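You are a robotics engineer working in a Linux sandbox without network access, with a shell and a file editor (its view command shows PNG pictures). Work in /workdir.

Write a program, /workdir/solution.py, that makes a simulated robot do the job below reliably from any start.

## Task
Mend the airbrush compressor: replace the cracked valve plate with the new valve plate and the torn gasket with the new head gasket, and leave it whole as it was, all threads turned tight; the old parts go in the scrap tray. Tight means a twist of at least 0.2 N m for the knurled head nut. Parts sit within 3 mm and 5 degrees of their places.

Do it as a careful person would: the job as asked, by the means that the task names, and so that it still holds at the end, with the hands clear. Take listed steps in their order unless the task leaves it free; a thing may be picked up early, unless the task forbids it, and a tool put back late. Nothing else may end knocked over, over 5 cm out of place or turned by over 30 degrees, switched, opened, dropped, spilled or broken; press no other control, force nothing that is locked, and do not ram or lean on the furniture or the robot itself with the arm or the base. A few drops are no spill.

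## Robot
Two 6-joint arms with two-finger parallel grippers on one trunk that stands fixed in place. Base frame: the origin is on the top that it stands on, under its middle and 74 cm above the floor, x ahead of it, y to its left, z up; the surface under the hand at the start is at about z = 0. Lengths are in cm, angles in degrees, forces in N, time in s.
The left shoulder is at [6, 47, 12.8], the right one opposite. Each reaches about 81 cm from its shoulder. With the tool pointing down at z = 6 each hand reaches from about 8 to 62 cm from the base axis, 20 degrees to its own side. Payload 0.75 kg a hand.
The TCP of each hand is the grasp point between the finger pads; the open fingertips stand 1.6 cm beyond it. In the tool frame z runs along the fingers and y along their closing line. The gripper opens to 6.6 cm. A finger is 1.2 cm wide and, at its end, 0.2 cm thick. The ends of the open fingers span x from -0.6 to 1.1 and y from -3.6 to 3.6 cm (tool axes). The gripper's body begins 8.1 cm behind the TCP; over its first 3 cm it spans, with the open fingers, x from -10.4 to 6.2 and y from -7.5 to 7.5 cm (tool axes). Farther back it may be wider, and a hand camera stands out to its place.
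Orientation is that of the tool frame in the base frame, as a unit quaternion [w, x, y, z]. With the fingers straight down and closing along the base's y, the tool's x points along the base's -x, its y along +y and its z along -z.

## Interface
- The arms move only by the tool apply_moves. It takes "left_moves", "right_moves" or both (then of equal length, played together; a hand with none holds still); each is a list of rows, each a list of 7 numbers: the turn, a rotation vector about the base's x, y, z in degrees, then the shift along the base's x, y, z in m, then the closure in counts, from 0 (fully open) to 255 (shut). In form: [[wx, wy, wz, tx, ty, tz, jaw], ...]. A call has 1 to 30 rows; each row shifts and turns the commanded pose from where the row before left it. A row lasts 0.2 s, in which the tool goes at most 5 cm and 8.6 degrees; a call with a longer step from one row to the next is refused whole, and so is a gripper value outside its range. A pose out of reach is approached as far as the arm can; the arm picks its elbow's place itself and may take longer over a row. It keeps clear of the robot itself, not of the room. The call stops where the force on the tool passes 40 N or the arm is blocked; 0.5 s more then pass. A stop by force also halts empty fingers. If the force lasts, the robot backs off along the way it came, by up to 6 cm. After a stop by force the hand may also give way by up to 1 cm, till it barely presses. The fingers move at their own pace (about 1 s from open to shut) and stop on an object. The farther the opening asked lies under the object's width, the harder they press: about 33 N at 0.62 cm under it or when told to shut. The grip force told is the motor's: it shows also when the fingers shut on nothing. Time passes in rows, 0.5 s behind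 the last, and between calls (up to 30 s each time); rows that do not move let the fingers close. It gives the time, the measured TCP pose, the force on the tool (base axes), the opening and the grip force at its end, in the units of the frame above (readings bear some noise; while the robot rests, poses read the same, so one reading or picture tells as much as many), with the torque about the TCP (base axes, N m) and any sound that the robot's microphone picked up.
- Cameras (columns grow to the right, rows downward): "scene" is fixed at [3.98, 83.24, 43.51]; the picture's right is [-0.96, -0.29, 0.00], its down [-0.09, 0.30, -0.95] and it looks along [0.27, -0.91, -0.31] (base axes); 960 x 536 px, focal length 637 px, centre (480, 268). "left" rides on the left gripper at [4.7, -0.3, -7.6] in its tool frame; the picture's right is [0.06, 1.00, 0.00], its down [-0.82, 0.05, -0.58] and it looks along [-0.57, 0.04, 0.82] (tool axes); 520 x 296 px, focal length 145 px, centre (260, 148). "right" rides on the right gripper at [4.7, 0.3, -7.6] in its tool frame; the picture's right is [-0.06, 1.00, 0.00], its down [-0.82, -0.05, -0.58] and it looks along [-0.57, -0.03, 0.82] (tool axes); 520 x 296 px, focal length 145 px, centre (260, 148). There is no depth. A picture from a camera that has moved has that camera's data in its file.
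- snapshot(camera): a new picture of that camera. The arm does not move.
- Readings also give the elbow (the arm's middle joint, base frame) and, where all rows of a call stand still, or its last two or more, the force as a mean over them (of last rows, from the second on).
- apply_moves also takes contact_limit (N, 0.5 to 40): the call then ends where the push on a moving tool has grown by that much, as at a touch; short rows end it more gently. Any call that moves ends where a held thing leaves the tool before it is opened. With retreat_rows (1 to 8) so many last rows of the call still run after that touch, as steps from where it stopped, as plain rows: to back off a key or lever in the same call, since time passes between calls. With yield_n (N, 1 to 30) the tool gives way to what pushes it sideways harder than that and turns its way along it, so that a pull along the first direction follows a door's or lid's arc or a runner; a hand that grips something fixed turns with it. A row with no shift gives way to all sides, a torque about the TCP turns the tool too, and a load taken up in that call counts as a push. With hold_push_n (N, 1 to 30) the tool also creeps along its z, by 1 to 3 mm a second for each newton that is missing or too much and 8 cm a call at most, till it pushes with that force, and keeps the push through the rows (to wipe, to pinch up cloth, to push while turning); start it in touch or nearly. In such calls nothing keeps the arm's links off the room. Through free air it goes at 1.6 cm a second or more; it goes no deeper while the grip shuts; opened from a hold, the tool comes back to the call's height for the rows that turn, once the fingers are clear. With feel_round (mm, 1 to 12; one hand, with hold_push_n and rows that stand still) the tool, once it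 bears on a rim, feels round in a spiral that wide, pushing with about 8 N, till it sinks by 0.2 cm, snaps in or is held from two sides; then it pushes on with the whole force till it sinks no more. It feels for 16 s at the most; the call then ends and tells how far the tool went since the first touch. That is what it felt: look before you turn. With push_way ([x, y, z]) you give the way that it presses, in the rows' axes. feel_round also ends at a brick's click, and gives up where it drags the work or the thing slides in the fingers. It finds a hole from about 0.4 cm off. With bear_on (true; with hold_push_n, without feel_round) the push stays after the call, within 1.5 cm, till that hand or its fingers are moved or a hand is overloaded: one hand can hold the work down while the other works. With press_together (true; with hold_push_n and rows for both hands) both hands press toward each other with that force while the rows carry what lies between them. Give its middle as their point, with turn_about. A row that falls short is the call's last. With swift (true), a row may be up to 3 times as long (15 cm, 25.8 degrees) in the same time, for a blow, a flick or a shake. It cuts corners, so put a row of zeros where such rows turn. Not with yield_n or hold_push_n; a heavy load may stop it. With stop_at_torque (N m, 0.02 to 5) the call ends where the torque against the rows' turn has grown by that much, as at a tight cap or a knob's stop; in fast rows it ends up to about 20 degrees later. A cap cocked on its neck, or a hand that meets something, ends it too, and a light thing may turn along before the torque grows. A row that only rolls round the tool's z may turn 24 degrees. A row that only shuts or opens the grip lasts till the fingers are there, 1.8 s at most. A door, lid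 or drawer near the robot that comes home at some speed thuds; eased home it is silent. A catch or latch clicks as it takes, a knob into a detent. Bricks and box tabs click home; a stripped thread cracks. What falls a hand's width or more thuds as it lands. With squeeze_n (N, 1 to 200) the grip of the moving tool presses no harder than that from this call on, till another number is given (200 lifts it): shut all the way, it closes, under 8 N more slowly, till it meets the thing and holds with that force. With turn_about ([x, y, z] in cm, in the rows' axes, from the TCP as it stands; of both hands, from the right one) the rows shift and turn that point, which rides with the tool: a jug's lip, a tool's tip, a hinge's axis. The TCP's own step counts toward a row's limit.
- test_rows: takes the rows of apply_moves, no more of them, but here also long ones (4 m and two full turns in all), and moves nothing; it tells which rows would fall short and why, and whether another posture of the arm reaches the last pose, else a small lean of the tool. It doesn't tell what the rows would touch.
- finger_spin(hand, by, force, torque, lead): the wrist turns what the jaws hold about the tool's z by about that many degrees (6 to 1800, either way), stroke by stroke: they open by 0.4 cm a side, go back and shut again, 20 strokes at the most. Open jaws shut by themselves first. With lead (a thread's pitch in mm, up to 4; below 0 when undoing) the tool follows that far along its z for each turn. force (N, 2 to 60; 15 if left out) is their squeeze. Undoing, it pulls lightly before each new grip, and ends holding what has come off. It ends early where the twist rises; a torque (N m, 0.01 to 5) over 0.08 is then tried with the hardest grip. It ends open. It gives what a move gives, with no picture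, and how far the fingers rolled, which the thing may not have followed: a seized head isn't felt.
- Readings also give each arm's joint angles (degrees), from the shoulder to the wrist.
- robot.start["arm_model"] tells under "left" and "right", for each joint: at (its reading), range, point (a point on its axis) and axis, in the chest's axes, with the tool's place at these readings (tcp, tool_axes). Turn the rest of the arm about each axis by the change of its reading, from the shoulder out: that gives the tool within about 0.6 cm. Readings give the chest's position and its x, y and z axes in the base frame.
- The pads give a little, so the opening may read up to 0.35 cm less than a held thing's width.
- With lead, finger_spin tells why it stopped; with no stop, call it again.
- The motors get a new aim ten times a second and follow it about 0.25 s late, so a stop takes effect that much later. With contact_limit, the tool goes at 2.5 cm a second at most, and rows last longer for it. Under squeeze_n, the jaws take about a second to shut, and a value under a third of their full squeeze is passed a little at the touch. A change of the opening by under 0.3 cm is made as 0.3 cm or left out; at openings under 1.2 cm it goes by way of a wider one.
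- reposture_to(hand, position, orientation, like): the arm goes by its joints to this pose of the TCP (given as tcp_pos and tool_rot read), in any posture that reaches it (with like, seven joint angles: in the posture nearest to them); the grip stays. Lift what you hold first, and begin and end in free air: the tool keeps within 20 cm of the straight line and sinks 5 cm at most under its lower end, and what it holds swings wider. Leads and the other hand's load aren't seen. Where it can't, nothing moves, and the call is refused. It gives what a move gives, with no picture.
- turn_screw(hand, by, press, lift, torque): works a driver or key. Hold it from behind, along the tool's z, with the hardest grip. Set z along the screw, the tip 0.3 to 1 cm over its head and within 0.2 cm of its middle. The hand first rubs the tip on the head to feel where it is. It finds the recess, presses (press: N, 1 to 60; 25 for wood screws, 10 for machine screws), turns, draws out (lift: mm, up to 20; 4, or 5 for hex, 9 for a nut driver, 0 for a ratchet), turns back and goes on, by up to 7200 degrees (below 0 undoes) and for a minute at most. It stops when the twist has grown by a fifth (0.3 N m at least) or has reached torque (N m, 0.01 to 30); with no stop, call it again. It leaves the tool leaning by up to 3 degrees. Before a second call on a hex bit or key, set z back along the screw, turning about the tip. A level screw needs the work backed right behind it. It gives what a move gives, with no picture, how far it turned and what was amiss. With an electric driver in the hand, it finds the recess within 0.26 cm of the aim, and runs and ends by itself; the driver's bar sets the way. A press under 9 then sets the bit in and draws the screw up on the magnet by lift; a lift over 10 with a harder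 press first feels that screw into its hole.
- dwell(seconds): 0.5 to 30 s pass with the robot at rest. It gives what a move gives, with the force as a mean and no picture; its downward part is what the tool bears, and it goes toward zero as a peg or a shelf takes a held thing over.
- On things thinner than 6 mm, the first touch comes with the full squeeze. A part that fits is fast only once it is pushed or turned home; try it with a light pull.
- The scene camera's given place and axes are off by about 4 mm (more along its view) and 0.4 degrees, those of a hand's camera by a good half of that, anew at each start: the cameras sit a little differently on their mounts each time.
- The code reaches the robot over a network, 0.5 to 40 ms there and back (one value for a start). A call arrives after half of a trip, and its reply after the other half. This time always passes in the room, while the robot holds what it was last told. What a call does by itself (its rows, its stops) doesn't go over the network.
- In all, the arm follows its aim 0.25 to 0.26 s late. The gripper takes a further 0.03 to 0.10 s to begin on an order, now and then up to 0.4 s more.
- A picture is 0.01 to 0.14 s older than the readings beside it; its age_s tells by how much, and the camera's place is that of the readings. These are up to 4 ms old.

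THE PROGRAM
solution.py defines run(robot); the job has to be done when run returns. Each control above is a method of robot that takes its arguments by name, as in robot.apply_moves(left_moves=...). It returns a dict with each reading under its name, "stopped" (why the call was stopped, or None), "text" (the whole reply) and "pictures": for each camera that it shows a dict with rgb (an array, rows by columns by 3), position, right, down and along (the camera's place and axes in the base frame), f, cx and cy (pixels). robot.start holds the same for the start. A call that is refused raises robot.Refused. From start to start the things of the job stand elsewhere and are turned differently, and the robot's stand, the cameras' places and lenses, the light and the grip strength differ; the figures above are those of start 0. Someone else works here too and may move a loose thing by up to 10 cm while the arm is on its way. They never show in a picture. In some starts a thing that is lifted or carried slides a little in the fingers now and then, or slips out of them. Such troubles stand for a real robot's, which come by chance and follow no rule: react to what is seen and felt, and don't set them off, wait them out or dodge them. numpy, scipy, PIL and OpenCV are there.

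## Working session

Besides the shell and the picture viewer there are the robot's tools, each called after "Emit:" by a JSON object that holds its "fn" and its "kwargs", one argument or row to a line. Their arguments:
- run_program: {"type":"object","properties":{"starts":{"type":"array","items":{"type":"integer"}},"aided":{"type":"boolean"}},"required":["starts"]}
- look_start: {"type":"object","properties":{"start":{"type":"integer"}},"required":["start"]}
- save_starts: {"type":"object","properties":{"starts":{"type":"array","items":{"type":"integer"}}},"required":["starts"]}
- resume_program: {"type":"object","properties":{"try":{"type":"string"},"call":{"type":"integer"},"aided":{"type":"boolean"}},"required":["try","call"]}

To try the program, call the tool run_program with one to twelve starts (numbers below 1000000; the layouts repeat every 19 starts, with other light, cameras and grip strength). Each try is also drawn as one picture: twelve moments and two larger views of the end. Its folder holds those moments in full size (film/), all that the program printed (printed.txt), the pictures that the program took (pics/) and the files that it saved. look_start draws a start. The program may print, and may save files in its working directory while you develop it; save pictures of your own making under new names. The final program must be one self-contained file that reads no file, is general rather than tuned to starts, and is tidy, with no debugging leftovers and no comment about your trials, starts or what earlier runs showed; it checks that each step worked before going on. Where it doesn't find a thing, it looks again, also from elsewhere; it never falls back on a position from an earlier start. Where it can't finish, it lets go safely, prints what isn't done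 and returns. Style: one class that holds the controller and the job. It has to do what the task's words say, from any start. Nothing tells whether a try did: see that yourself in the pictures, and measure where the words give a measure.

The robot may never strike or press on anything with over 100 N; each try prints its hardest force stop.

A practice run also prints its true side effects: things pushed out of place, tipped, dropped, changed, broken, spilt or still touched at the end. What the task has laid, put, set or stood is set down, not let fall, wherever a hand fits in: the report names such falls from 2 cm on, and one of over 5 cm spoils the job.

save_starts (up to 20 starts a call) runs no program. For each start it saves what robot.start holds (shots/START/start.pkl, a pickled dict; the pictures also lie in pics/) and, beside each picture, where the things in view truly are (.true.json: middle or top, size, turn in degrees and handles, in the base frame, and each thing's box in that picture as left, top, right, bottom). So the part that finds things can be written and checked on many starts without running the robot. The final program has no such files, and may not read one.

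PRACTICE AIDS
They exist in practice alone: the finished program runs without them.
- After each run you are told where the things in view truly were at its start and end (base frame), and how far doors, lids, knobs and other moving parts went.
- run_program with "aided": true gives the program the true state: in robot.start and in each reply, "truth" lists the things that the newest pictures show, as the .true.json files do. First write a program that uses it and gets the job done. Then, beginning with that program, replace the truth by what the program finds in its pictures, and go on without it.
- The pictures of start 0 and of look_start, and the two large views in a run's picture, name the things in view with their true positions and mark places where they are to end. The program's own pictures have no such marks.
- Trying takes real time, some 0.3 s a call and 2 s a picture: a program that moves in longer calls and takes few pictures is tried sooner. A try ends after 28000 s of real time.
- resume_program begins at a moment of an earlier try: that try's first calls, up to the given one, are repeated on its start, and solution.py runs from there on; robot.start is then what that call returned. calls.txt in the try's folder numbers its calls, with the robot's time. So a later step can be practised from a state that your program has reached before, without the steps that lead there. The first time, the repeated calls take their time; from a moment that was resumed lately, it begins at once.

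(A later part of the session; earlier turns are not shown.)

View /workdir/m1.png

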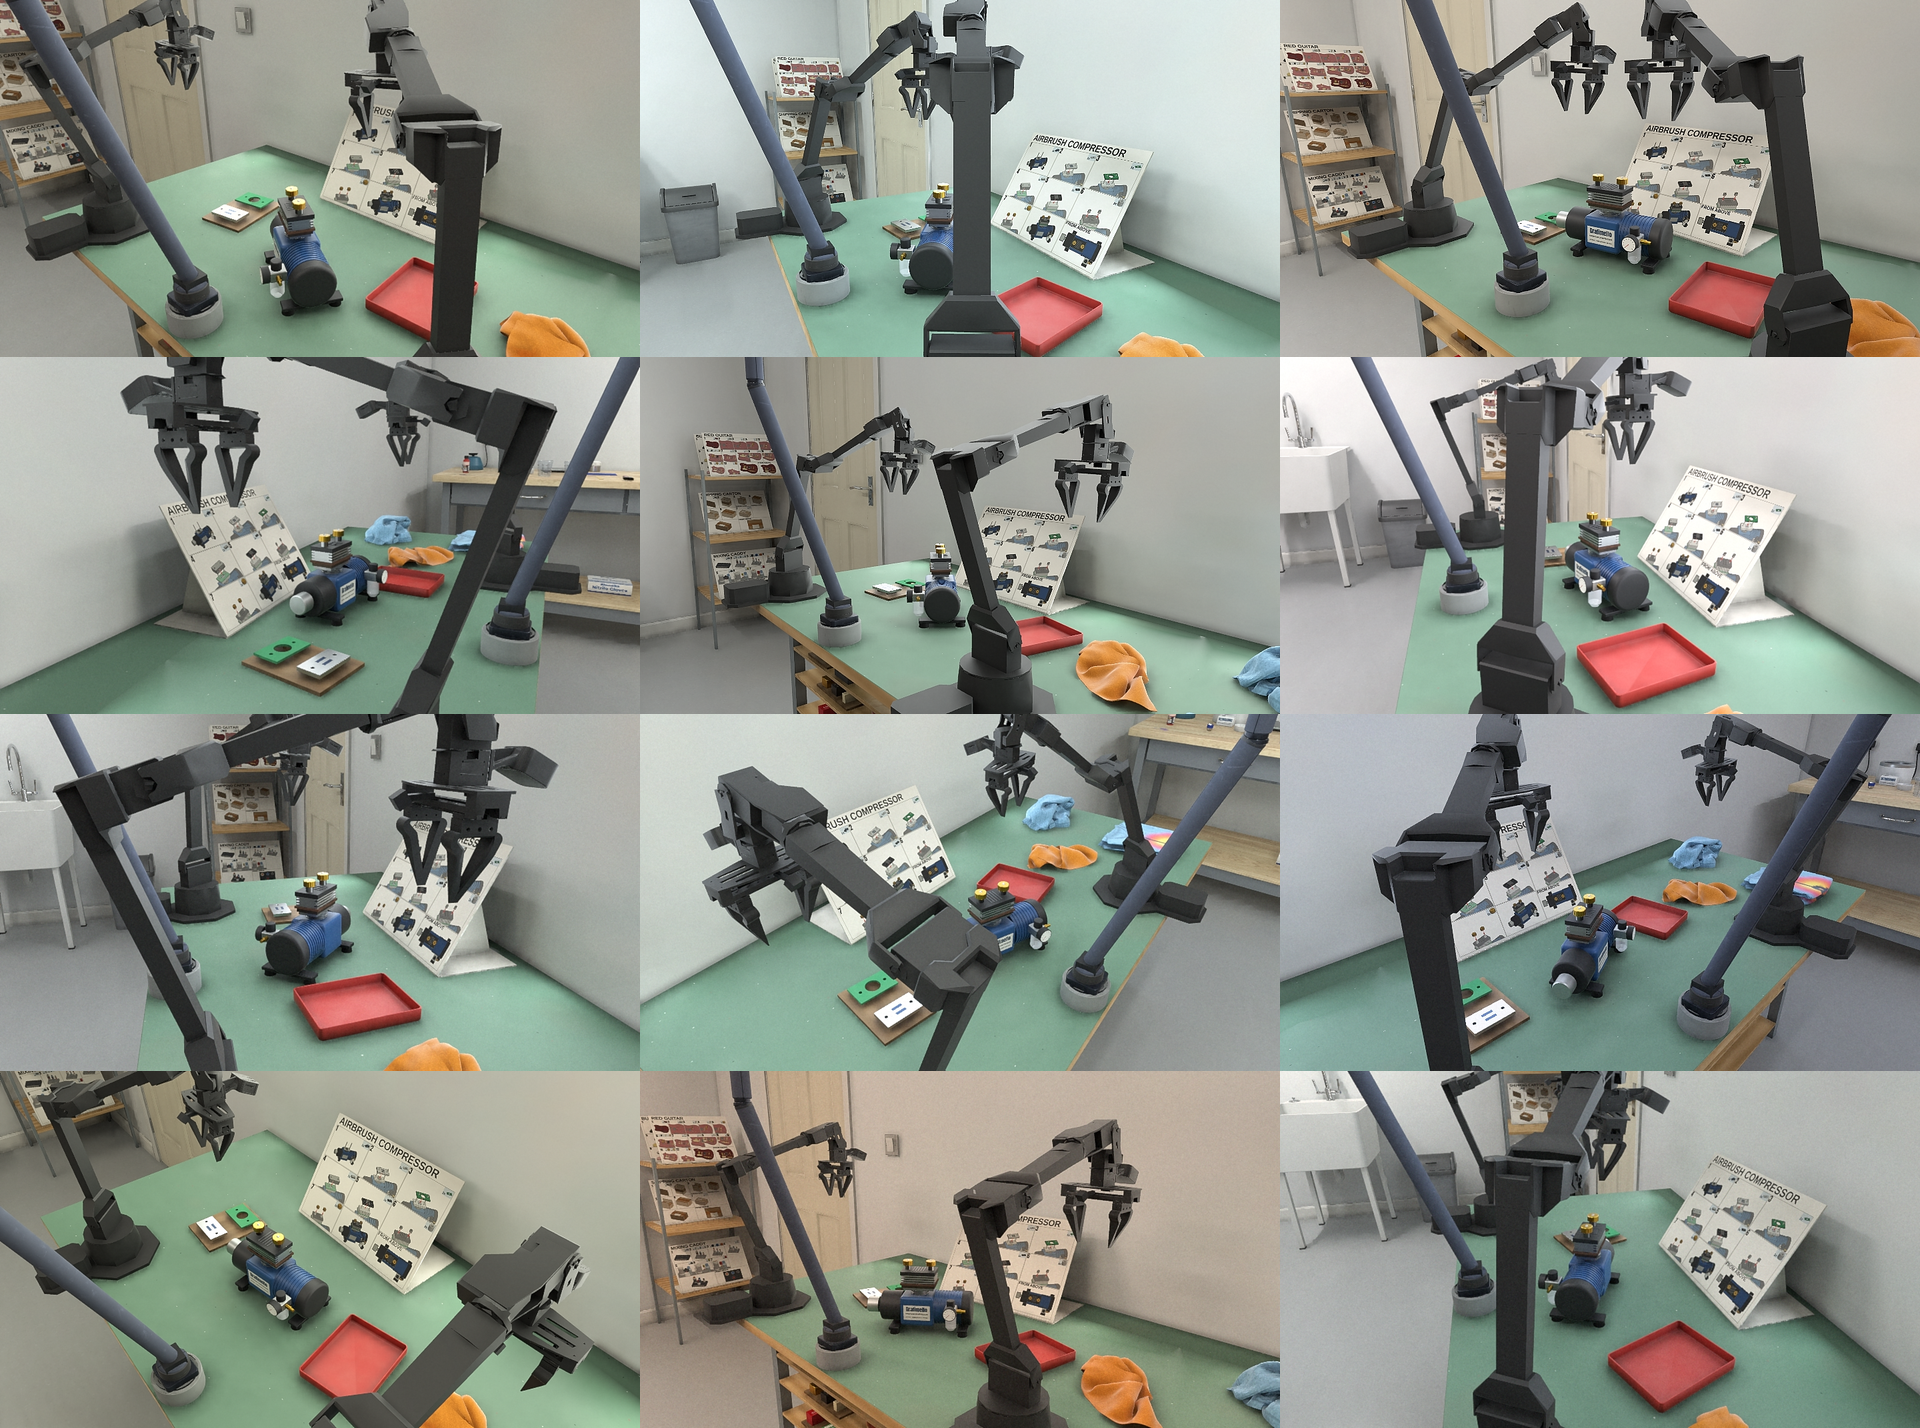

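View /workdir/m2.png

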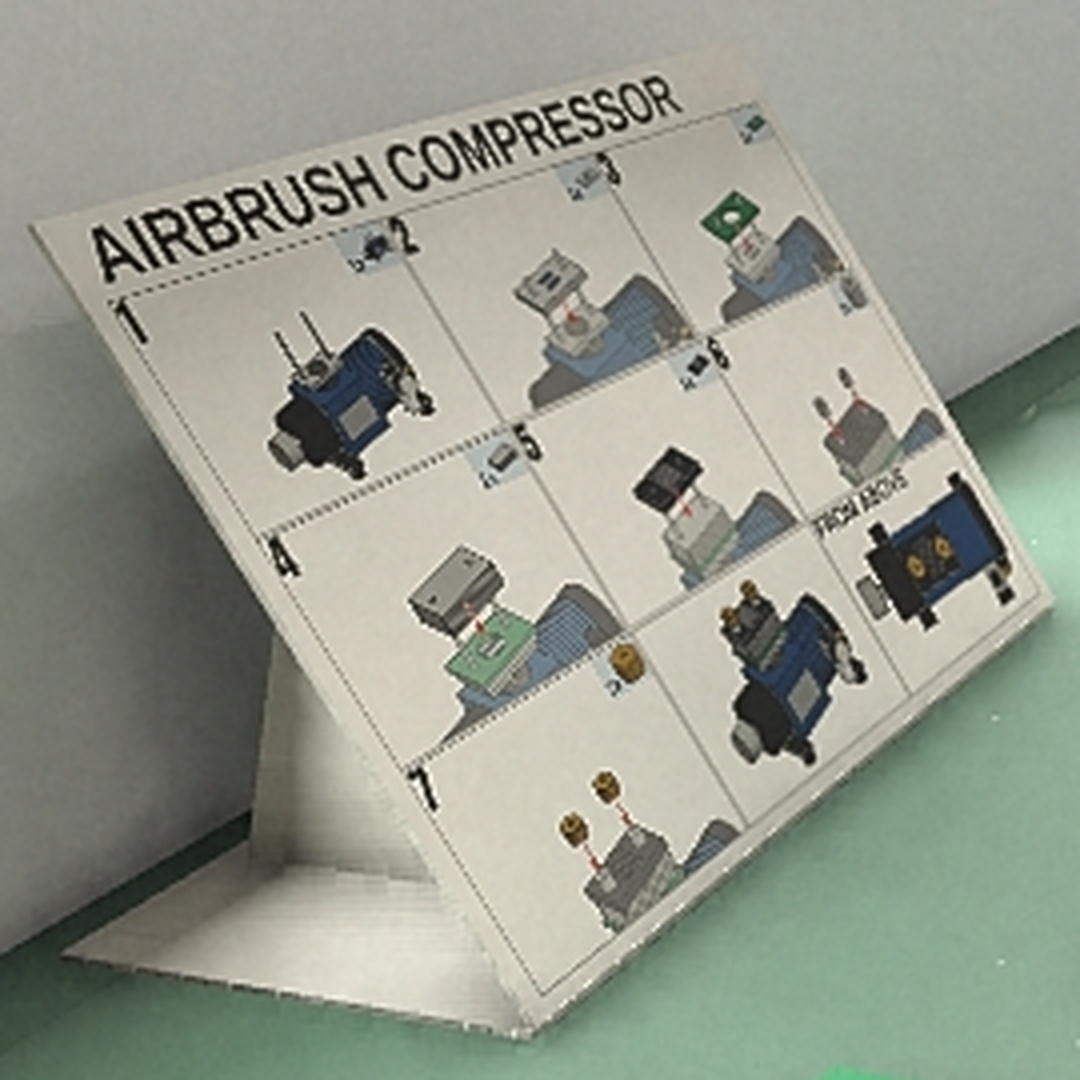

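View /workdir/m3.png

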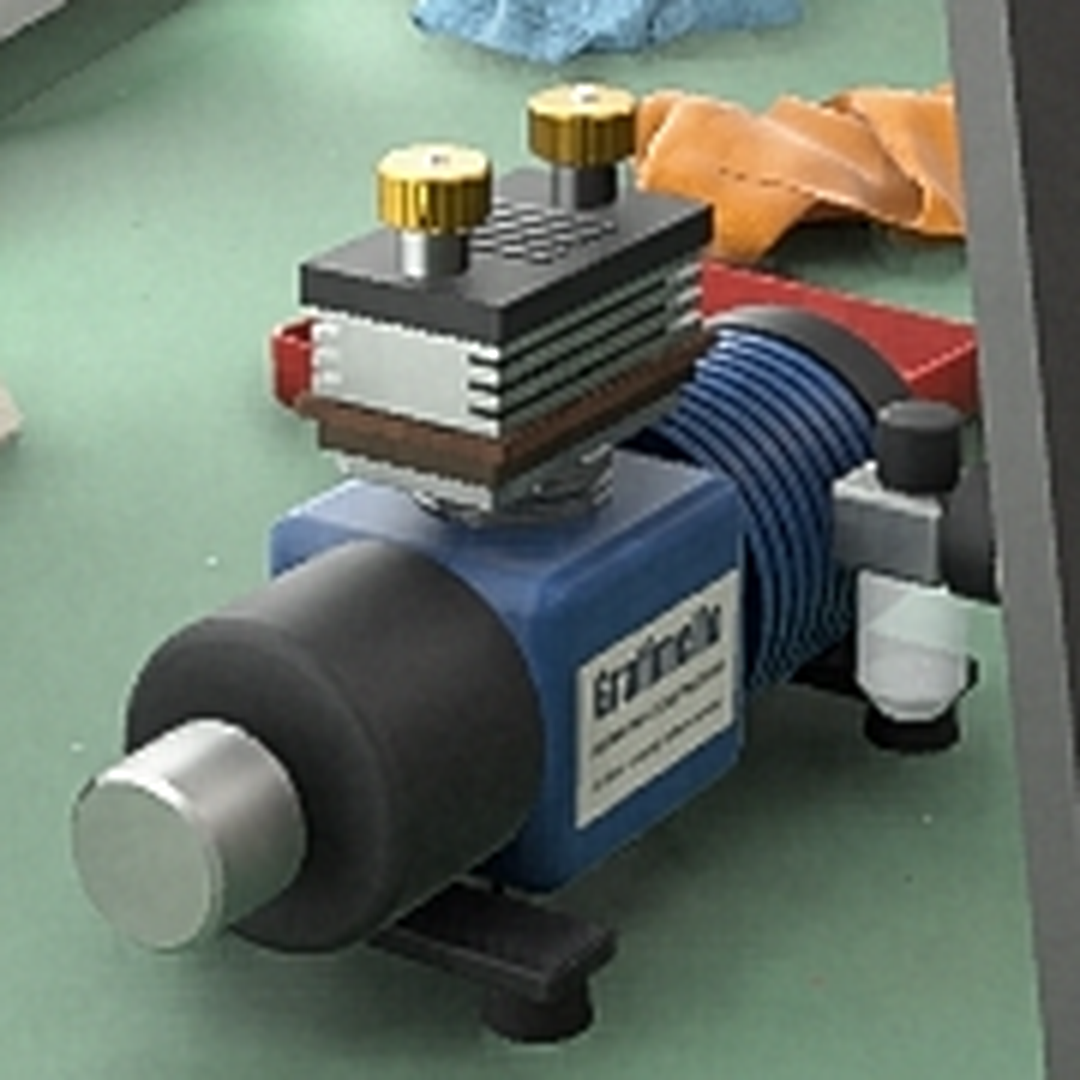

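```bash
cd /workdir; cat > lay.py <<'E'
import json,pickle
for s in range(19):
    T={}
    for c in ('scene','left','right'):
        for x in json.load(open(f'shots/{s}/pics/000_{c}.true.json'))['things']:
            if 'size' in x: T[(x['name'],tuple(x.get('centre',x.get('top'))))]=x
            else: print('   ??',x)
    d=pickle.load(open(f'shots/{s}/start.pkl','rb'))
    P=d['pictures']
    print('---',s, d['left_tcp_pos'],d['right_tcp_pos'], d['left_tool_rot'], P['scene']['position'], P['scene']['f'])
    for x in T.values():
        if x['name'] in ('head cover','valve plate','head gasket','scrap tray','compressor leaflet','spares board'):
          print('  ',x['name'],x.get('centre')[:2],x['yaw'],end=';')
    print()
E
python3 lay.py
```

```text
--- 0 [27.13, 10.22, 34.41] [26.43, -11.66, 34.46] [-0.005, 0.003, 1.0, 0.009] [ 3.98 83.24 43.51] 636.9
   valve plate [28.7, 27.9] -94.0;   head gasket [38.3, 27.3] -94.0;   head cover [29.3, 2.7] -106.0;   spares board [33.5, 27.6] -94.0;   scrap tray [35.2, -29.5] -111.0;   compressor leaflet [62.6, 0.0] -90.0;
--- 1 [30.03, 46.89, 33.86] [29.58, -19.35, 34.47] [-0.009, 0.0, 1.0, 0.0] [-33.14 -63.26  57.83] 681.8
   valve plate [28.2, 26.9] -80.0;   head gasket [37.6, 28.5] -80.0;   head cover [23.5, -3.1] -121.0;   scrap tray [33.6, -28.1] -87.0;   spares board [32.9, 27.7] -80.0;   compressor leaflet [63.0, -2.9] -90.0;
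--- 2 [26.97, 10.61, 34.43] [25.82, -12.96, 34.42] [-0.005, 0.002, 1.0, 0.009] [-14.69 -81.51  40.69] 643.0
   valve plate [28.2, 25.5] -84.0;   head gasket [37.7, 26.4] -84.0;   head cover [26.2, -0.7] -126.0;   scrap tray [30.9, -28.5] -78.0;   spares board [33.0, 26.0] -84.0;   compressor leaflet [61.1, -2.1] -92.0;
--- 3 [26.74, 11.3, 34.41] [26.32, -12.01, 34.44] [-0.004, 0.002, 1.0, 0.008] [-42.45 -57.39  42.07] 621.9
   valve plate [22.2, 25.9] -86.0;   head gasket [31.8, 26.5] -86.0;   head cover [27.7, 2.2] -78.0;   spares board [27.0, 26.2] -86.0;   scrap tray [25.5, -28.1] -82.0;   compressor leaflet [56.7, -2.3] -94.0;
--- 4 [30.04, 46.92, 34.02] [27.52, -22.25, 34.53] [-0.009, -0.001, 1.0, 0.001] [-4.91 91.89 41.23] 736.3
   valve plate [28.2, 21.4] -103.0;   head gasket [37.5, 19.3] -103.0;   head cover [39.1, -6.3] -96.0;   scrap tray [29.7, -32.2] -94.0;   spares board [32.9, 20.4] -103.0;
   ?? {'name': 'polishing cloth', 'centre': [33.8, -52.4, 1.7], 'corners': [[22.0, -58.6, 0.8], [26.4, -65.6, 0.1], [41.2, -54.2, 0.1], [37.0, -42.3, 0.1]], 'top_z': 4.9, 'own_corners': [[34.6, -53.3, 0.1], [39.1, -43.9, 0.1], [36.4, -45.2, 3.4], [26.4, -65.6, 0.1]], 'lies_open': 0.26, 'box': [654, 425, 776, 533]}
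   ?? {'name': 'polishing cloth', 'centre': [33.8, -52.4, 1.7], 'corners': [[22.0, -58.6, 0.8], [26.4, -65.6, 0.1], [41.2, -54.2, 0.1], [37.0, -42.3, 0.1]], 'top_z': 4.9, 'own_corners': [[34.6, -53.3, 0.1], [39.1, -43.9, 0.1], [36.4, -45.2, 3.4], [26.4, -65.6, 0.1]], 'lies_open': 0.26, 'box': [0, 80, 41, 114]}
   ?? {'name': 'polishing cloth', 'centre': [33.8, -52.4, 1.7], 'corners': [[22.0, -58.6, 0.8], [26.4, -65.6, 0.1], [41.2, -54.2, 0.1], [37.0, -42.3, 0.1]], 'top_z': 4.9, 'own_corners': [[34.6, -53.3, 0.1], [39.1, -43.9, 0.1], [36.4, -45.2, 3.4], [26.4, -65.6, 0.1]], 'lies_open': 0.26, 'box': [175, 38, 275, 122]}
--- 5 [25.74, 13.31, 34.5] [30.02, -46.98, 32.41] [-0.004, 0.002, 1.0, 0.008] [ -49.45 -104.74   42.66] 736.3
   valve plate [29.4, 27.1] -85.0;   head gasket [38.9, 27.9] -85.0;   head cover [31.5, 1.9] -125.0;   scrap tray [34.9, -29.4] -101.0;   spares board [34.1, 27.5] -85.0;
--- 6 [29.99, 46.96, 33.89] [29.94, -18.84, 34.49] [-0.008, 0.004, 1.0, 0.001] [  1.24 -89.32  42.33] 632.3
   valve plate [24.0, 23.1] -91.0;   head gasket [33.6, 22.9] -91.0;   head cover [30.1, -2.6] -78.0;   scrap tray [28.4, -33.1] -81.0;   compressor leaflet [57.6, -4.5] -91.0;   spares board [28.8, 23.0] -91.0;
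   ?? {'name': 'polishing cloth', 'centre': [33.8, -42.4, 1.7], 'corners': [[22.0, -48.6, 0.8], [26.4, -55.6, 0.1], [41.2, -44.2, 0.1], [37.0, -32.3, 0.1]], 'top_z': 4.9, 'own_corners': [[34.6, -43.3, 0.1], [39.1, -33.9, 0.1], [36.4, -35.2, 3.4], [26.4, -55.6, 0.1]], 'lies_open': 0.26, 'box': [575, 486, 722, 536]}
   ?? {'name': 'polishing cloth', 'centre': [33.8, -42.4, 1.7], 'corners': [[22.0, -48.6, 0.8], [26.4, -55.6, 0.1], [41.2, -44.2, 0.1], [37.0, -32.3, 0.1]], 'top_z': 4.9, 'own_corners': [[34.6, -43.3, 0.1], [39.1, -33.9, 0.1], [36.4, -35.2, 3.4], [26.4, -55.6, 0.1]], 'lies_open': 0.26, 'box': [0, 61, 58, 120]}
   ?? {'name': 'polishing cloth', 'centre': [33.8, -42.4, 1.7], 'corners': [[22.0, -48.6, 0.8], [26.4, -55.6, 0.1], [41.2, -44.2, 0.1], [37.0, -32.3, 0.1]], 'top_z': 4.9, 'own_corners': [[34.6, -43.3, 0.1], [39.1, -33.9, 0.1], [36.4, -35.2, 3.4], [26.4, -55.6, 0.1]], 'lies_open': 0.26, 'box': [223, 31, 315, 120]}
--- 7 [28.63, 20.87, 34.52] [30.07, -46.95, 32.41] [-0.006, 0.002, 1.0, 0.007] [  4.83 -92.53  46.34] 736.3
   valve plate [27.8, 36.3] -91.0;   head gasket [37.4, 36.2] -91.0;   head cover [30.7, 6.9] -133.0;   spares board [32.6, 36.3] -91.0;
--- 8 [30.05, 47.0, 33.88] [27.07, -10.07, 34.43] [-0.009, 0.002, 1.0, 0.0] [-21.96  74.62  72.65] 697.4
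   valve plate [27.8, 28.4] -101.0;   head gasket [37.2, 26.6] -101.0;   head cover [24.3, 0.3] -111.0;   spares board [32.5, 27.5] -101.0;   scrap tray [34.8, -29.7] -83.0;   compressor leaflet [62.7, -2.8] -91.0;
   ?? {'name': 'polishing cloth', 'centre': [33.8, -47.4, 1.7], 'corners': [[22.0, -53.6, 0.8], [26.4, -60.6, 0.1], [41.2, -49.2, 0.1], [37.0, -37.3, 0.1]], 'top_z': 4.9, 'own_corners': [[34.6, -48.3, 0.1], [39.1, -38.9, 0.1], [36.4, -40.2, 3.4], [26.4, -60.6, 0.1]], 'lies_open': 0.26, 'box': [573, 248, 685, 288]}
   ?? {'name': 'polishing cloth', 'centre': [33.8, -47.4, 1.7], 'corners': [[22.0, -53.6, 0.8], [26.4, -60.6, 0.1], [41.2, -49.2, 0.1], [37.0, -37.3, 0.1]], 'top_z': 4.9, 'own_corners': [[34.6, -48.3, 0.1], [39.1, -38.9, 0.1], [36.4, -40.2, 3.4], [26.4, -60.6, 0.1]], 'lies_open': 0.26, 'box': [0, 61, 49, 113]}
   ?? {'name': 'polishing cloth', 'centre': [33.8, -47.4, 1.7], 'corners': [[22.0, -53.6, 0.8], [26.4, -60.6, 0.1], [41.2, -49.2, 0.1], [37.0, -37.3, 0.1]], 'top_z': 4.9, 'own_corners': [[34.6, -48.3, 0.1], [39.1, -38.9, 0.1], [36.4, -40.2, 3.4], [26.4, -60.6, 0.1]], 'lies_open': 0.26, 'box': [212, 24, 310, 113]}
--- 9 [28.88, 20.57, 34.47] [30.01, -47.08, 32.4] [-0.006, 0.001, 1.0, 0.008] [-28.99  58.41  58.11] 613.4
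   valve plate [29.1, 30.1] -91.0;   head gasket [38.7, 29.9] -91.0;   head cover [27.7, 5.6] -63.0;   spares board [33.9, 30.0] -91.0;   scrap tray [33.8, -24.6] -79.0;
   ?? {'name': 'polishing cloth', 'centre': [33.8, -42.4, 1.7], 'corners': [[22.0, -48.6, 0.8], [26.4, -55.6, 0.1], [41.2, -44.2, 0.1], [37.0, -32.3, 0.1]], 'top_z': 4.9, 'own_corners': [[34.6, -43.3, 0.1], [39.1, -33.9, 0.1], [36.4, -35.2, 3.4], [26.4, -55.6, 0.1]], 'lies_open': 0.26, 'box': [629, 482, 730, 536]}
   ?? {'name': 'polishing cloth', 'centre': [33.8, -42.4, 1.7], 'corners': [[22.0, -48.6, 0.8], [26.4, -55.6, 0.1], [41.2, -44.2, 0.1], [37.0, -32.3, 0.1]], 'top_z': 4.9, 'own_corners': [[34.6, -43.3, 0.1], [39.1, -33.9, 0.1], [36.4, -35.2, 3.4], [26.4, -55.6, 0.1]], 'lies_open': 0.26, 'box': [0, 70, 58, 126]}
   ?? {'name': 'polishing cloth', 'centre': [33.8, -42.4, 1.7], 'corners': [[22.0, -48.6, 0.8], [26.4, -55.6, 0.1], [41.2, -44.2, 0.1], [37.0, -32.3, 0.1]], 'top_z': 4.9, 'own_corners': [[34.6, -43.3, 0.1], [39.1, -33.9, 0.1], [36.4, -35.2, 3.4], [26.4, -55.6, 0.1]], 'lies_open': 0.26, 'box': [225, 28, 317, 119]}
--- 10 [26.76, 23.27, 34.55] [30.05, -46.99, 32.44] [-0.006, 0.001, 1.0, 0.007] [-12.66 -60.24  87.71] 726.5
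   valve plate [29.2, 37.3] -93.0;   head gasket [38.8, 36.8] -93.0;   head cover [30.2, 9.5] -81.0;   spares board [34.0, 37.0] -93.0;
   ?? {'name': 'polishing cloth', 'centre': [33.8, -52.4, 1.7], 'corners': [[22.0, -58.6, 0.8], [26.4, -65.6, 0.1], [41.2, -54.2, 0.1], [37.0, -42.3, 0.1]], 'top_z': 4.9, 'own_corners': [[34.6, -53.3, 0.1], [39.1, -43.9, 0.1], [36.4, -45.2, 3.4], [26.4, -65.6, 0.1]], 'lies_open': 0.26, 'box': [661, 426, 784, 536]}
   ?? {'name': 'polishing cloth', 'centre': [33.8, -52.4, 1.7], 'corners': [[22.0, -58.6, 0.8], [26.4, -65.6, 0.1], [41.2, -54.2, 0.1], [37.0, -42.3, 0.1]], 'top_z': 4.9, 'own_corners': [[34.6, -53.3, 0.1], [39.1, -43.9, 0.1], [36.4, -45.2, 3.4], [26.4, -65.6, 0.1]], 'lies_open': 0.26}
   ?? {'name': 'polishing cloth', 'centre': [33.8, -52.4, 1.7], 'corners': [[22.0, -58.6, 0.8], [26.4, -65.6, 0.1], [41.2, -54.2, 0.1], [37.0, -42.3, 0.1]], 'top_z': 4.9, 'own_corners': [[34.6, -53.3, 0.1], [39.1, -43.9, 0.1], [36.4, -45.2, 3.4], [26.4, -65.6, 0.1]], 'lies_open': 0.26, 'box': [182, 36, 280, 121]}
--- 11 [30.0, 46.94, 32.38] [30.02, -47.02, 32.42] [-0.009, 0.004, 1.0, 0.001] [-53.93 -94.21  53.38] 736.3
   valve plate [29.4, 28.8] -106.0;   head gasket [38.6, 26.1] -106.0;   head cover [26.5, 1.8] -52.0;   scrap tray [31.4, -30.1] -101.0;   spares board [34.0, 27.5] -106.0;
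--- 12 [30.04, 47.1, 34.13] [25.61, -13.47, 34.43] [-0.009, 0.0, 1.0, -0.001] [  6.7  -87.66  56.36] 656.5
   valve plate [28.3, 26.1] -73.0;   head gasket [37.5, 28.9] -73.0;   head cover [26.4, -1.2] -116.0;   spares board [32.9, 27.5] -73.0;   scrap tray [35.2, -30.1] -68.0;
--- 13 [30.06, 47.05, 33.97] [28.57, -20.9, 34.52] [-0.008, -0.003, 1.0, 0.002] [-23.2   74.33 122.49] 736.3
   valve plate [27.8, 20.6] -98.0;   head gasket [37.3, 19.2] -98.0;   head cover [38.4, -4.6] -96.0;   scrap tray [34.1, -32.4] -104.0;   compressor leaflet [60.6, -6.6] -94.0;   spares board [32.5, 19.9] -98.0;
--- 14 [30.06, 46.97, 33.82] [25.75, -13.13, 34.43] [-0.01, 0.003, 1.0, 0.0] [-43.94  92.87  88.81] 736.3
   valve plate [28.9, 22.0] -84.0;   head gasket [38.5, 23.0] -84.0;   head cover [31.0, -3.2] -89.0;   scrap tray [34.3, -33.9] -82.0;   spares board [33.7, 22.5] -84.0;
   ?? {'name': 'polishing cloth', 'centre': [33.8, -47.4, 1.7], 'corners': [[22.0, -53.6, 0.8], [26.4, -60.6, 0.1], [41.2, -49.2, 0.1], [37.0, -37.3, 0.1]], 'top_z': 4.9, 'own_corners': [[34.6, -48.3, 0.1], [39.1, -38.9, 0.1], [36.4, -40.2, 3.4], [26.4, -60.6, 0.1]], 'lies_open': 0.26, 'box': [753, 501, 817, 536]}
   ?? {'name': 'polishing cloth', 'centre': [33.8, -47.4, 1.7], 'corners': [[22.0, -53.6, 0.8], [26.4, -60.6, 0.1], [41.2, -49.2, 0.1], [37.0, -37.3, 0.1]], 'top_z': 4.9, 'own_corners': [[34.6, -48.3, 0.1], [39.1, -38.9, 0.1], [36.4, -40.2, 3.4], [26.4, -60.6, 0.1]], 'lies_open': 0.26, 'box': [0, 41, 67, 108]}
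   ?? {'name': 'polishing cloth', 'centre': [33.8, -47.4, 1.7], 'corners': [[22.0, -53.6, 0.8], [26.4, -60.6, 0.1], [41.2, -49.2, 0.1], [37.0, -37.3, 0.1]], 'top_z': 4.9, 'own_corners': [[34.6, -48.3, 0.1], [39.1, -38.9, 0.1], [36.4, -40.2, 3.4], [26.4, -60.6, 0.1]], 'lies_open': 0.26, 'box': [200, 38, 295, 123]}
--- 15 [30.52, 18.13, 34.45] [30.06, -46.97, 32.41] [-0.006, 0.001, 1.0, 0.008] [-18.2  -55.    87.35] 668.9
   valve plate [27.2, 31.2] -76.0;   head gasket [36.5, 33.5] -76.0;   head cover [31.1, 7.4] -34.0;   spares board [31.8, 32.4] -76.0;   scrap tray [31.8, -24.3] -110.0;   compressor leaflet [60.9, 5.2] -90.0;
--- 16 [26.57, 11.54, 34.45] [27.05, -10.15, 34.4] [-0.005, 0.003, 1.0, 0.009] [-35.42  63.85  48.8 ] 658.8
   valve plate [23.7, 27.3] -96.0;   head gasket [33.2, 26.3] -96.0;   head cover [25.3, 0.4] -127.0;   spares board [28.4, 26.8] -96.0;   scrap tray [29.9, -30.4] -116.0;   compressor leaflet [55.7, -0.5] -89.0;
   ?? {'name': 'polishing cloth', 'centre': [33.8, -47.4, 1.7], 'corners': [[22.0, -53.6, 0.8], [26.4, -60.6, 0.1], [41.2, -49.2, 0.1], [37.0, -37.3, 0.1]], 'top_z': 4.9, 'own_corners': [[34.6, -48.3, 0.1], [39.1, -38.9, 0.1], [36.4, -40.2, 3.4], [26.4, -60.6, 0.1]], 'lies_open': 0.26, 'box': [682, 451, 821, 536]}
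   ?? {'name': 'polishing cloth', 'centre': [33.8, -47.4, 1.7], 'corners': [[22.0, -53.6, 0.8], [26.4, -60.6, 0.1], [41.2, -49.2, 0.1], [37.0, -37.3, 0.1]], 'top_z': 4.9, 'own_corners': [[34.6, -48.3, 0.1], [39.1, -38.9, 0.1], [36.4, -40.2, 3.4], [26.4, -60.6, 0.1]], 'lies_open': 0.26, 'box': [0, 36, 74, 109]}
   ?? {'name': 'polishing cloth', 'centre': [33.8, -47.4, 1.7], 'corners': [[22.0, -53.6, 0.8], [26.4, -60.6, 0.1], [41.2, -49.2, 0.1], [37.0, -37.3, 0.1]], 'top_z': 4.9, 'own_corners': [[34.6, -48.3, 0.1], [39.1, -38.9, 0.1], [36.4, -40.2, 3.4], [26.4, -60.6, 0.1]], 'lies_open': 0.26, 'box': [199, 33, 295, 121]}
--- 17 [27.02, 10.45, 34.42] [30.02, -46.96, 32.42] [-0.005, 0.003, 1.0, 0.009] [-37.11 -63.53  56.67] 718.0
   valve plate [27.8, 30.5] -82.0;   head gasket [37.3, 31.9] -82.0;   head cover [29.2, 2.7] -129.0;   scrap tray [33.5, -24.6] -87.0;   spares board [32.6, 31.2] -82.0;   compressor leaflet [62.0, 5.3] -93.0;
   ?? {'name': 'polishing cloth', 'centre': [33.8, -47.4, 1.7], 'corners': [[22.0, -53.6, 0.8], [26.4, -60.6, 0.1], [41.2, -49.2, 0.1], [37.0, -37.3, 0.1]], 'top_z': 4.9, 'own_corners': [[34.6, -48.3, 0.1], [39.1, -38.9, 0.1], [36.4, -40.2, 3.4], [26.4, -60.6, 0.1]], 'lies_open': 0.26, 'box': [470, 203, 554, 237]}
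   ?? {'name': 'polishing cloth', 'centre': [33.8, -47.4, 1.7], 'corners': [[22.0, -53.6, 0.8], [26.4, -60.6, 0.1], [41.2, -49.2, 0.1], [37.0, -37.3, 0.1]], 'top_z': 4.9, 'own_corners': [[34.6, -48.3, 0.1], [39.1, -38.9, 0.1], [36.4, -40.2, 3.4], [26.4, -60.6, 0.1]], 'lies_open': 0.26, 'box': [0, 76, 7, 86]}
   ?? {'name': 'polishing cloth', 'centre': [33.8, -47.4, 1.7], 'corners': [[22.0, -53.6, 0.8], [26.4, -60.6, 0.1], [41.2, -49.2, 0.1], [37.0, -37.3, 0.1]], 'top_z': 4.9, 'own_corners': [[34.6, -48.3, 0.1], [39.1, -38.9, 0.1], [36.4, -40.2, 3.4], [26.4, -60.6, 0.1]], 'lies_open': 0.26, 'box': [212, 23, 308, 114]}
--- 18 [29.65, 19.5, 34.5] [30.03, -47.08, 32.41] [-0.006, 0.001, 1.0, 0.008] [11.54 83.72 49.68] 594.0
   valve plate [29.4, 32.2] -88.0;   head gasket [39.0, 32.6] -88.0;   head cover [28.5, 7.3] -98.0;   spares board [34.2, 32.4] -88.0;   scrap tray [31.3, -24.2] -118.0;   compressor leaflet [62.4, 6.1] -88.0;
```

```bash
cd /workdir; python3 -c "
from PIL import Image
W=Image.new('RGB',(520*4,296*5))
for s in range(10):
    W.paste(Image.open(f'shots/{s}/pics/000_left.png'),((s%2)*1040,(s//2)*296))
    W.paste(Image.open(f'shots/{s}/pics/000_right.png'),((s%2)*1040+520,(s//2)*296))
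W.save('m1.png')
"
```

```text
(no output)
```

View /workdir/m1.png

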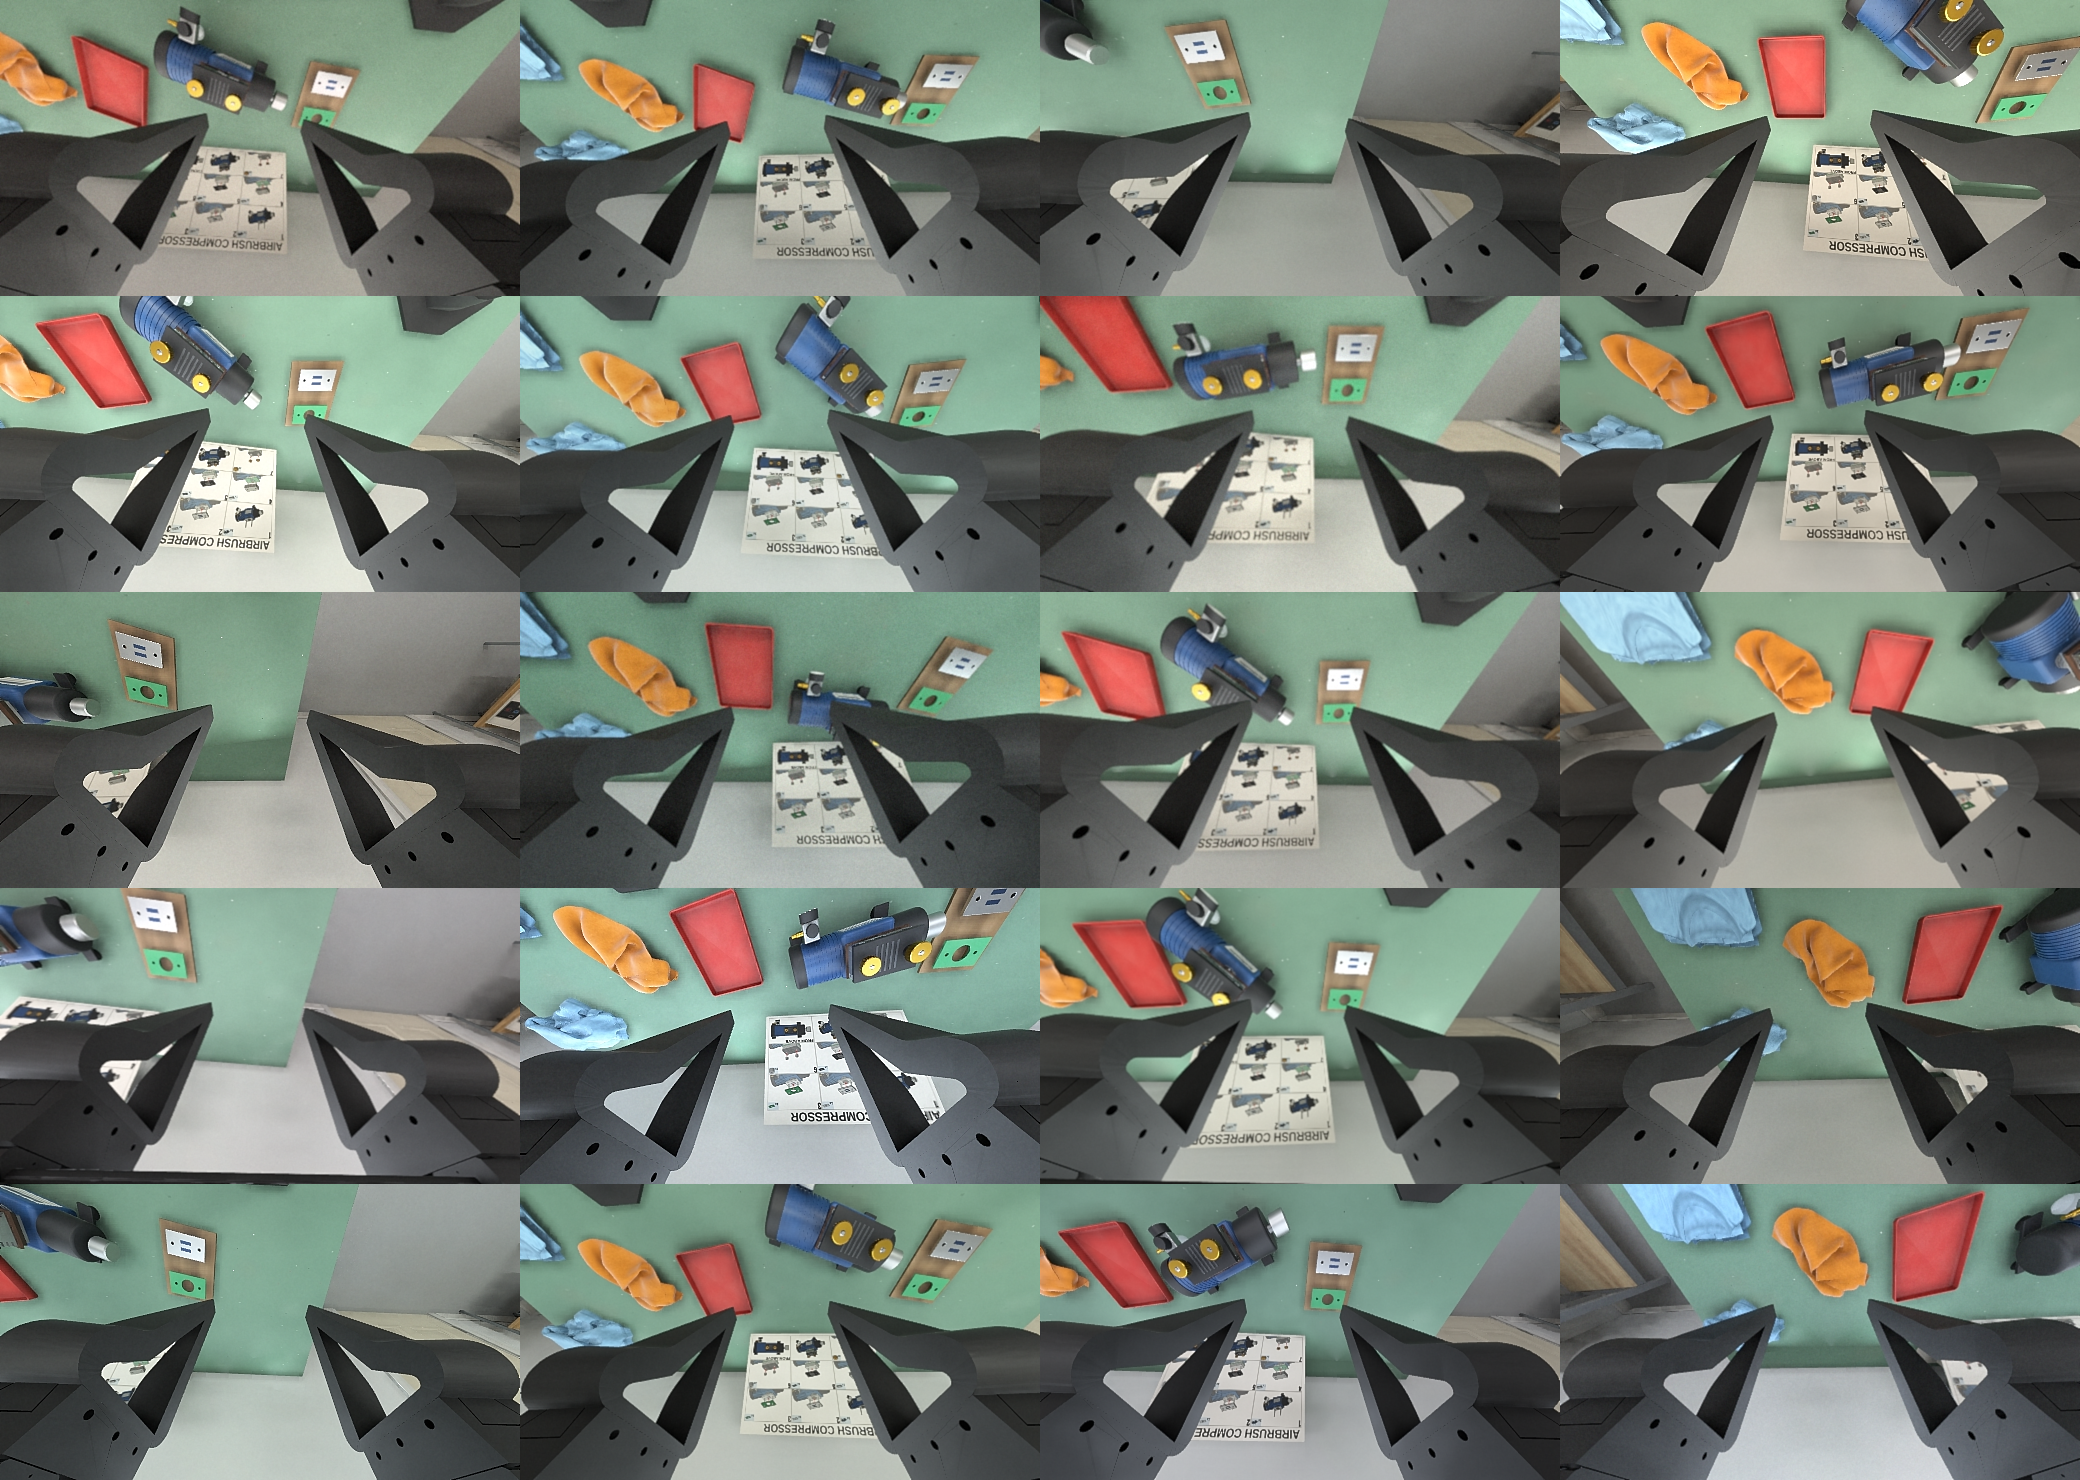

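```bash
cd /workdir; cat > lay.py <<'E'
import json,pickle,numpy as np
def things(s):
    T={}
    for c in ('scene','left','right'):
        for x in json.load(open(f'shots/{s}/pics/000_{c}.true.json'))['things']:
            if 'size' in x: T[(x['name'],tuple(x.get('centre',x.get('top'))))]=x
    return list(T.values())
if __name__=='__main__':
  for s in range(19):
    T=things(s)
    g=lambda n:[x for x in T if x['name']==n]
    c=g('head cover')[0]
    out=[]
    for sh in ([6,47],[6,-47]):
        out.append([round(float(np.hypot(*(np.array(x['centre'][:2])-sh))),1) for x in [c]+g('knurled head nut')])
    print(s,c['centre'][:2],c['yaw'],out)
E
python3 lay.py
cat > solution.py <<'E'
import numpy as np, pickle, time, os
from scipy.spatial.transform import Rotation as Rot
def R_of(q): return Rot.from_quat([q[1],q[2],q[3],q[0]]).as_matrix()
def down(yaw):
    return Rot.from_euler('z',yaw,degrees=True).as_matrix()@np.diag([-1.,1,-1])
def run(robot):
    print(os.getcwd(), os.listdir('.'))
    log=[]
    r=robot.start
    print(r['truth'][:2])
    def short(r,h='left'):
        print(r['time'],r['stopped'],r[h+'_tcp_pos'],r[h+'_tool_rot'],r[h+'_wrist_force'],r[h+'_ft_torque'],r[h+'_grip_width'],list(r.get('pictures',{}).keys()))
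    t=time.time()
    r=robot.apply_moves(left_moves=[[0,0,0,0,0,0,0]]); print(r['text'], r.keys(), time.time()-t)
    for i in range(3):
        r=robot.apply_moves(left_moves=[[0,0,0,0,0,0,0]]); short(r)
    for d in ([0.001,0,0],)*6+([-0.001,0,0],)*8+([0,0.001,0],)*6+([0,-0.001,0],)*8+([0,0,-0.001],)*6+([0,0,0.001],)*8:
        r=robot.apply_moves(left_moves=[[0,0,0,*d,0]]); print(d,end=' '); short(r)
    r=robot.apply_moves(left_moves=[[0,0,0,0.0,-0.01,-0.01,0]]*7); short(r)
    r=robot.dwell(seconds=1); short(r)
    r=robot.dwell(seconds=3); short(r)
    t=time.time()
    r=robot.snapshot(camera='left'); print(r['text'], r.keys(), time.time()-t)
    print(robot.test_rows(left_moves=[[0,0,0,0.3,-0.3,0,0]]))
E
```

```text
0 [29.3, 2.7] -106.0 [[50.1, 48.0, 52.4], [54.9, 57.9, 51.8]]
1 [23.5, -3.1] -121.0 [[53.1, 51.2, 55.1], [47.3, 50.2, 44.2]]
2 [26.2, -0.7] -126.0 [[51.8, 50.3, 53.5], [50.5, 53.5, 47.5]]
3 [27.7, 2.2] -78.0 [[49.8, 46.7, 52.8], [53.8, 56.4, 51.3]]
4 [39.1, -6.3] -96.0 [[62.7, 60.3, 65.2], [52.5, 55.1, 49.8]]
5 [31.5, 1.9] -125.0 [[51.8, 50.6, 53.2], [55.1, 58.2, 52.1]]
6 [30.1, -2.6] -78.0 [[55.1, 52.2, 58.2], [50.5, 52.9, 48.1]]
7 [30.7, 6.9] -133.0 [[47.1, 46.3, 48.0], [59.3, 62.3, 56.3]]
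8 [24.3, 0.3] -111.0 [[50.2, 47.9, 52.5], [50.7, 53.8, 47.6]]
9 [27.7, 5.6] -63.0 [[46.7, 43.6, 49.8], [56.9, 59.0, 55.0]]
10 [30.2, 9.5] -81.0 [[44.6, 41.8, 47.4], [61.5, 64.1, 58.9]]
11 [26.5, 1.8] -52.0 [[49.6, 46.7, 52.6], [52.9, 54.5, 51.6]]
12 [26.4, -1.2] -116.0 [[52.3, 50.4, 54.4], [50.1, 53.3, 47.1]]
13 [38.4, -4.6] -96.0 [[60.9, 58.5, 63.4], [53.4, 56.0, 50.7]]
14 [31.0, -3.2] -89.0 [[56.1, 53.3, 58.9], [50.4, 53.1, 47.8]]
15 [31.1, 7.4] -34.0 [[46.9, 44.1, 49.8], [59.9, 60.4, 59.4]]
16 [25.3, 0.4] -127.0 [[50.4, 48.9, 52.0], [51.2, 54.2, 48.3]]
17 [29.2, 2.7] -129.0 [[50.0, 48.9, 51.3], [54.8, 57.9, 51.8]]
18 [28.5, 7.3] -98.0 [[45.6, 43.3, 48.2], [58.8, 61.7, 55.8]]
```

Emit:
{"fn": "run_program", "kwargs": {
  "starts": [0],
  "aided": true
}}

```text
start 0: the program ran to its end; ended at 41 s after 51 calls; force stops 0; side effects: none; picture: runs/002_start0/film.png
truly, at the start (base frame, cm): airbrush compressor middle [27.9, 3.1, 9.5], turned -106.0 degrees; valve plate middle [28.7, 27.9, 2.0], turned -94.0 degrees; head gasket middle [38.3, 27.3, 1.9], turned -94.0 degrees; cylinder head middle [29.3, 2.7, 14.2], turned -106.0 degrees; head cover middle [29.3, 2.7, 15.9], turned -106.0 degrees; spacer sleeve middle [30.2, 5.6, 16.9], turned -106.0 degrees; spacer sleeve middle [28.5, -0.3, 16.9], turned -106.0 degrees; knurled head nut middle [30.2, 5.6, 18.1], turned -106.0 degrees; knurled head nut middle [28.5, -0.3, 18.1], turned -106.0 degrees; cracked valve plate middle [29.3, 2.7, 12.2], turned -106.0 degrees; torn gasket middle [29.3, 2.7, 12.8], turned -106.0 degrees; scrap tray inside top [35.2, -29.5, 0.4], turned -111.0 degrees; spares board middle [33.5, 27.6, 0.8], turned -94.0 degrees; scrap tray middle [35.2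, -29.5, 1.3], turned -111.0 degrees; compressor leaflet middle [62.6, 0.0, 13.3], turned -90.0 degrees
truly, at the end (base frame, cm): airbrush compressor middle [27.9, 3.1, 9.5], turned -106.0 degrees; valve plate middle [28.7, 27.9, 2.0], turned -94.0 degrees; head gasket middle [38.3, 27.3, 1.9], turned -94.0 degrees; cylinder head middle [29.3, 2.7, 14.2], turned -106.0 degrees; head cover middle [29.3, 2.7, 15.9], turned -106.0 degrees; spacer sleeve middle [30.2, 5.6, 16.9], turned -106.0 degrees; spacer sleeve middle [28.5, -0.3, 16.9], turned -106.0 degrees; knurled head nut middle [30.2, 5.6, 18.1], turned -106.0 degrees; knurled head nut middle [28.5, -0.3, 18.1], turned -106.0 degrees; cracked valve plate middle [29.3, 2.7, 12.2], turned -106.0 degrees; torn gasket middle [29.3, 2.7, 12.8], turned -106.0 degrees; scrap tray inside top [35.2, -29.5, 0.4], turned -111.0 degrees; spares board middle [33.5, 27.6, 0.8], turned -94.0 degrees; scrap tray middle [35.2, -29.5, 1.3], turned -111.0 degrees; compressor leaflet middle [62.6, 0.0, 13.3], turned -90.0 degrees
0, 0.03, -0.07] 6.6 []
taken dict_keys(['stopped', 'text', 'taken', 'truth', 'pictures']) 0.293071985244751
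{'stopped': None, 'text': 'left hand would fall short: row 1 (row 1: joint 5 at its end (1 is at the shoulder); short by 41.6 cm and 0.0 degrees; no clear posture reaches the last pose from here)', 'left hand would fall short': 'row 1 (row 1: joint 5 at its end (1 is at the shoulder); short by 41.6 cm and 0.0 degrees; no clear posture reaches the last pose from here)', 'truth': [{'name': 'airbrush compressor', 'centre': [27.9, 3.1, 9.5], 'size': [28.4, 15.0, 19.0], 'yaw': -106.0, 'tilt': 0, 'foot_top_z': [0.0, 19.0]}, {'name': 'valve plate', 'centre': [28.7, 27.9, 2.0], 'size': [8.8, 5.0, 0.8], 'yaw': -94.0, 'tilt': 0, 'foot_top_z': [1.6, 2.4]}, {'name': 'head gasket', 'centre': [38.3, 27.3, 1.9], 'size': [9.4, 5.8, 0.5], 'yaw': -94.0, 'tilt': 0, 'foot_top_z': [1.6, 2.1]}, {'name': 'cylinder head', 'centre': [29.3, 2.7, 14.2], 'size': [8.8, 5.2, 2.2], 'yaw': -106.0, 'tilt': 0, 'foot_top_z': [13.1, 15.3]}, {'name': 'head cover', 'centre': [29.3, 2.7, 15.9], 'size': [9.2, 5.6, 1.2], 'yaw': -106.0, 'tilt': 0, 'foot_top_z': [15.3, 16.4]}, {'name': 'spacer sleeve', 'centre': [30.2, 5.6, 16.9], 'size': [1.6, 1.6, 1.2], 'yaw': -106.0, 'tilt': 0, 'foot_top_z': [16.3, 17.5]}, {'name': 'spacer sleeve', 'centre': [28.5, -0.3, 16.9], 'size': [1.6, 1.6, 1.2], 'yaw': -106.0, 'tilt': 0, 'foot_top_z': [16.3, 17.5]}, {'name': 'knurled head nut', 'centre': [30.2, 5.6, 18.1], 'size': [2.6, 2.6, 1.3], 'yaw': -106.0, 'tilt': 0, 'foot_top_z': [17.5, 18.8]}, {'name': 'knurled head nut', 'centre': [28.5, -0.3, 18.1], 'size': [2.6, 2.6, 1.3], 'yaw': -106.0, 'tilt': 0, 'foot_top_z': [17.5, 18.8]}, {'name': 'cracked valve plate', 'centre': [29.3, 2.7, 12.2], 'size': [8.8, 5.0, 0.8], 'yaw': -106.0, 'tilt': 0, 'foot_top_z': [11.8, 12.6]}, {'name': 'torn gasket', 'centre': [29.3, 2.7, 12.8], 'size':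 [9.4, 5.8, 0.5], 'yaw': -106.0, 'tilt': 0, 'foot_top_z': [12.6, 13.1]}, {'name': 'scrap tray inside', 'top': [35.2, -29.5, 0.4], 'size': [14.0, 18.0], 'yaw': -111.0}, {'name': 'spares board', 'centre': [33.5, 27.6, 0.8], 'size': [13.0, 18.0, 1.6], 'yaw': -94.0, 'tilt': 0, 'foot_top_z': [0.0, 1.6]}, {'name': 'scrap tray', 'centre': [35.2, -29.5, 1.3], 'size': [15.0, 19.0, 2.5], 'yaw': -111.0, 'tilt': 0, 'foot_top_z': [0.0, 2.5]}, {'name': 'compressor leaflet', 'centre': [62.6, 0.0, 13.3], 'size': [42.0, 19.3, 26.5], 'yaw': -90.0, 'tilt': 0, 'foot_top_z': [0.0, 26.5]}], 'pictures': {}}
```

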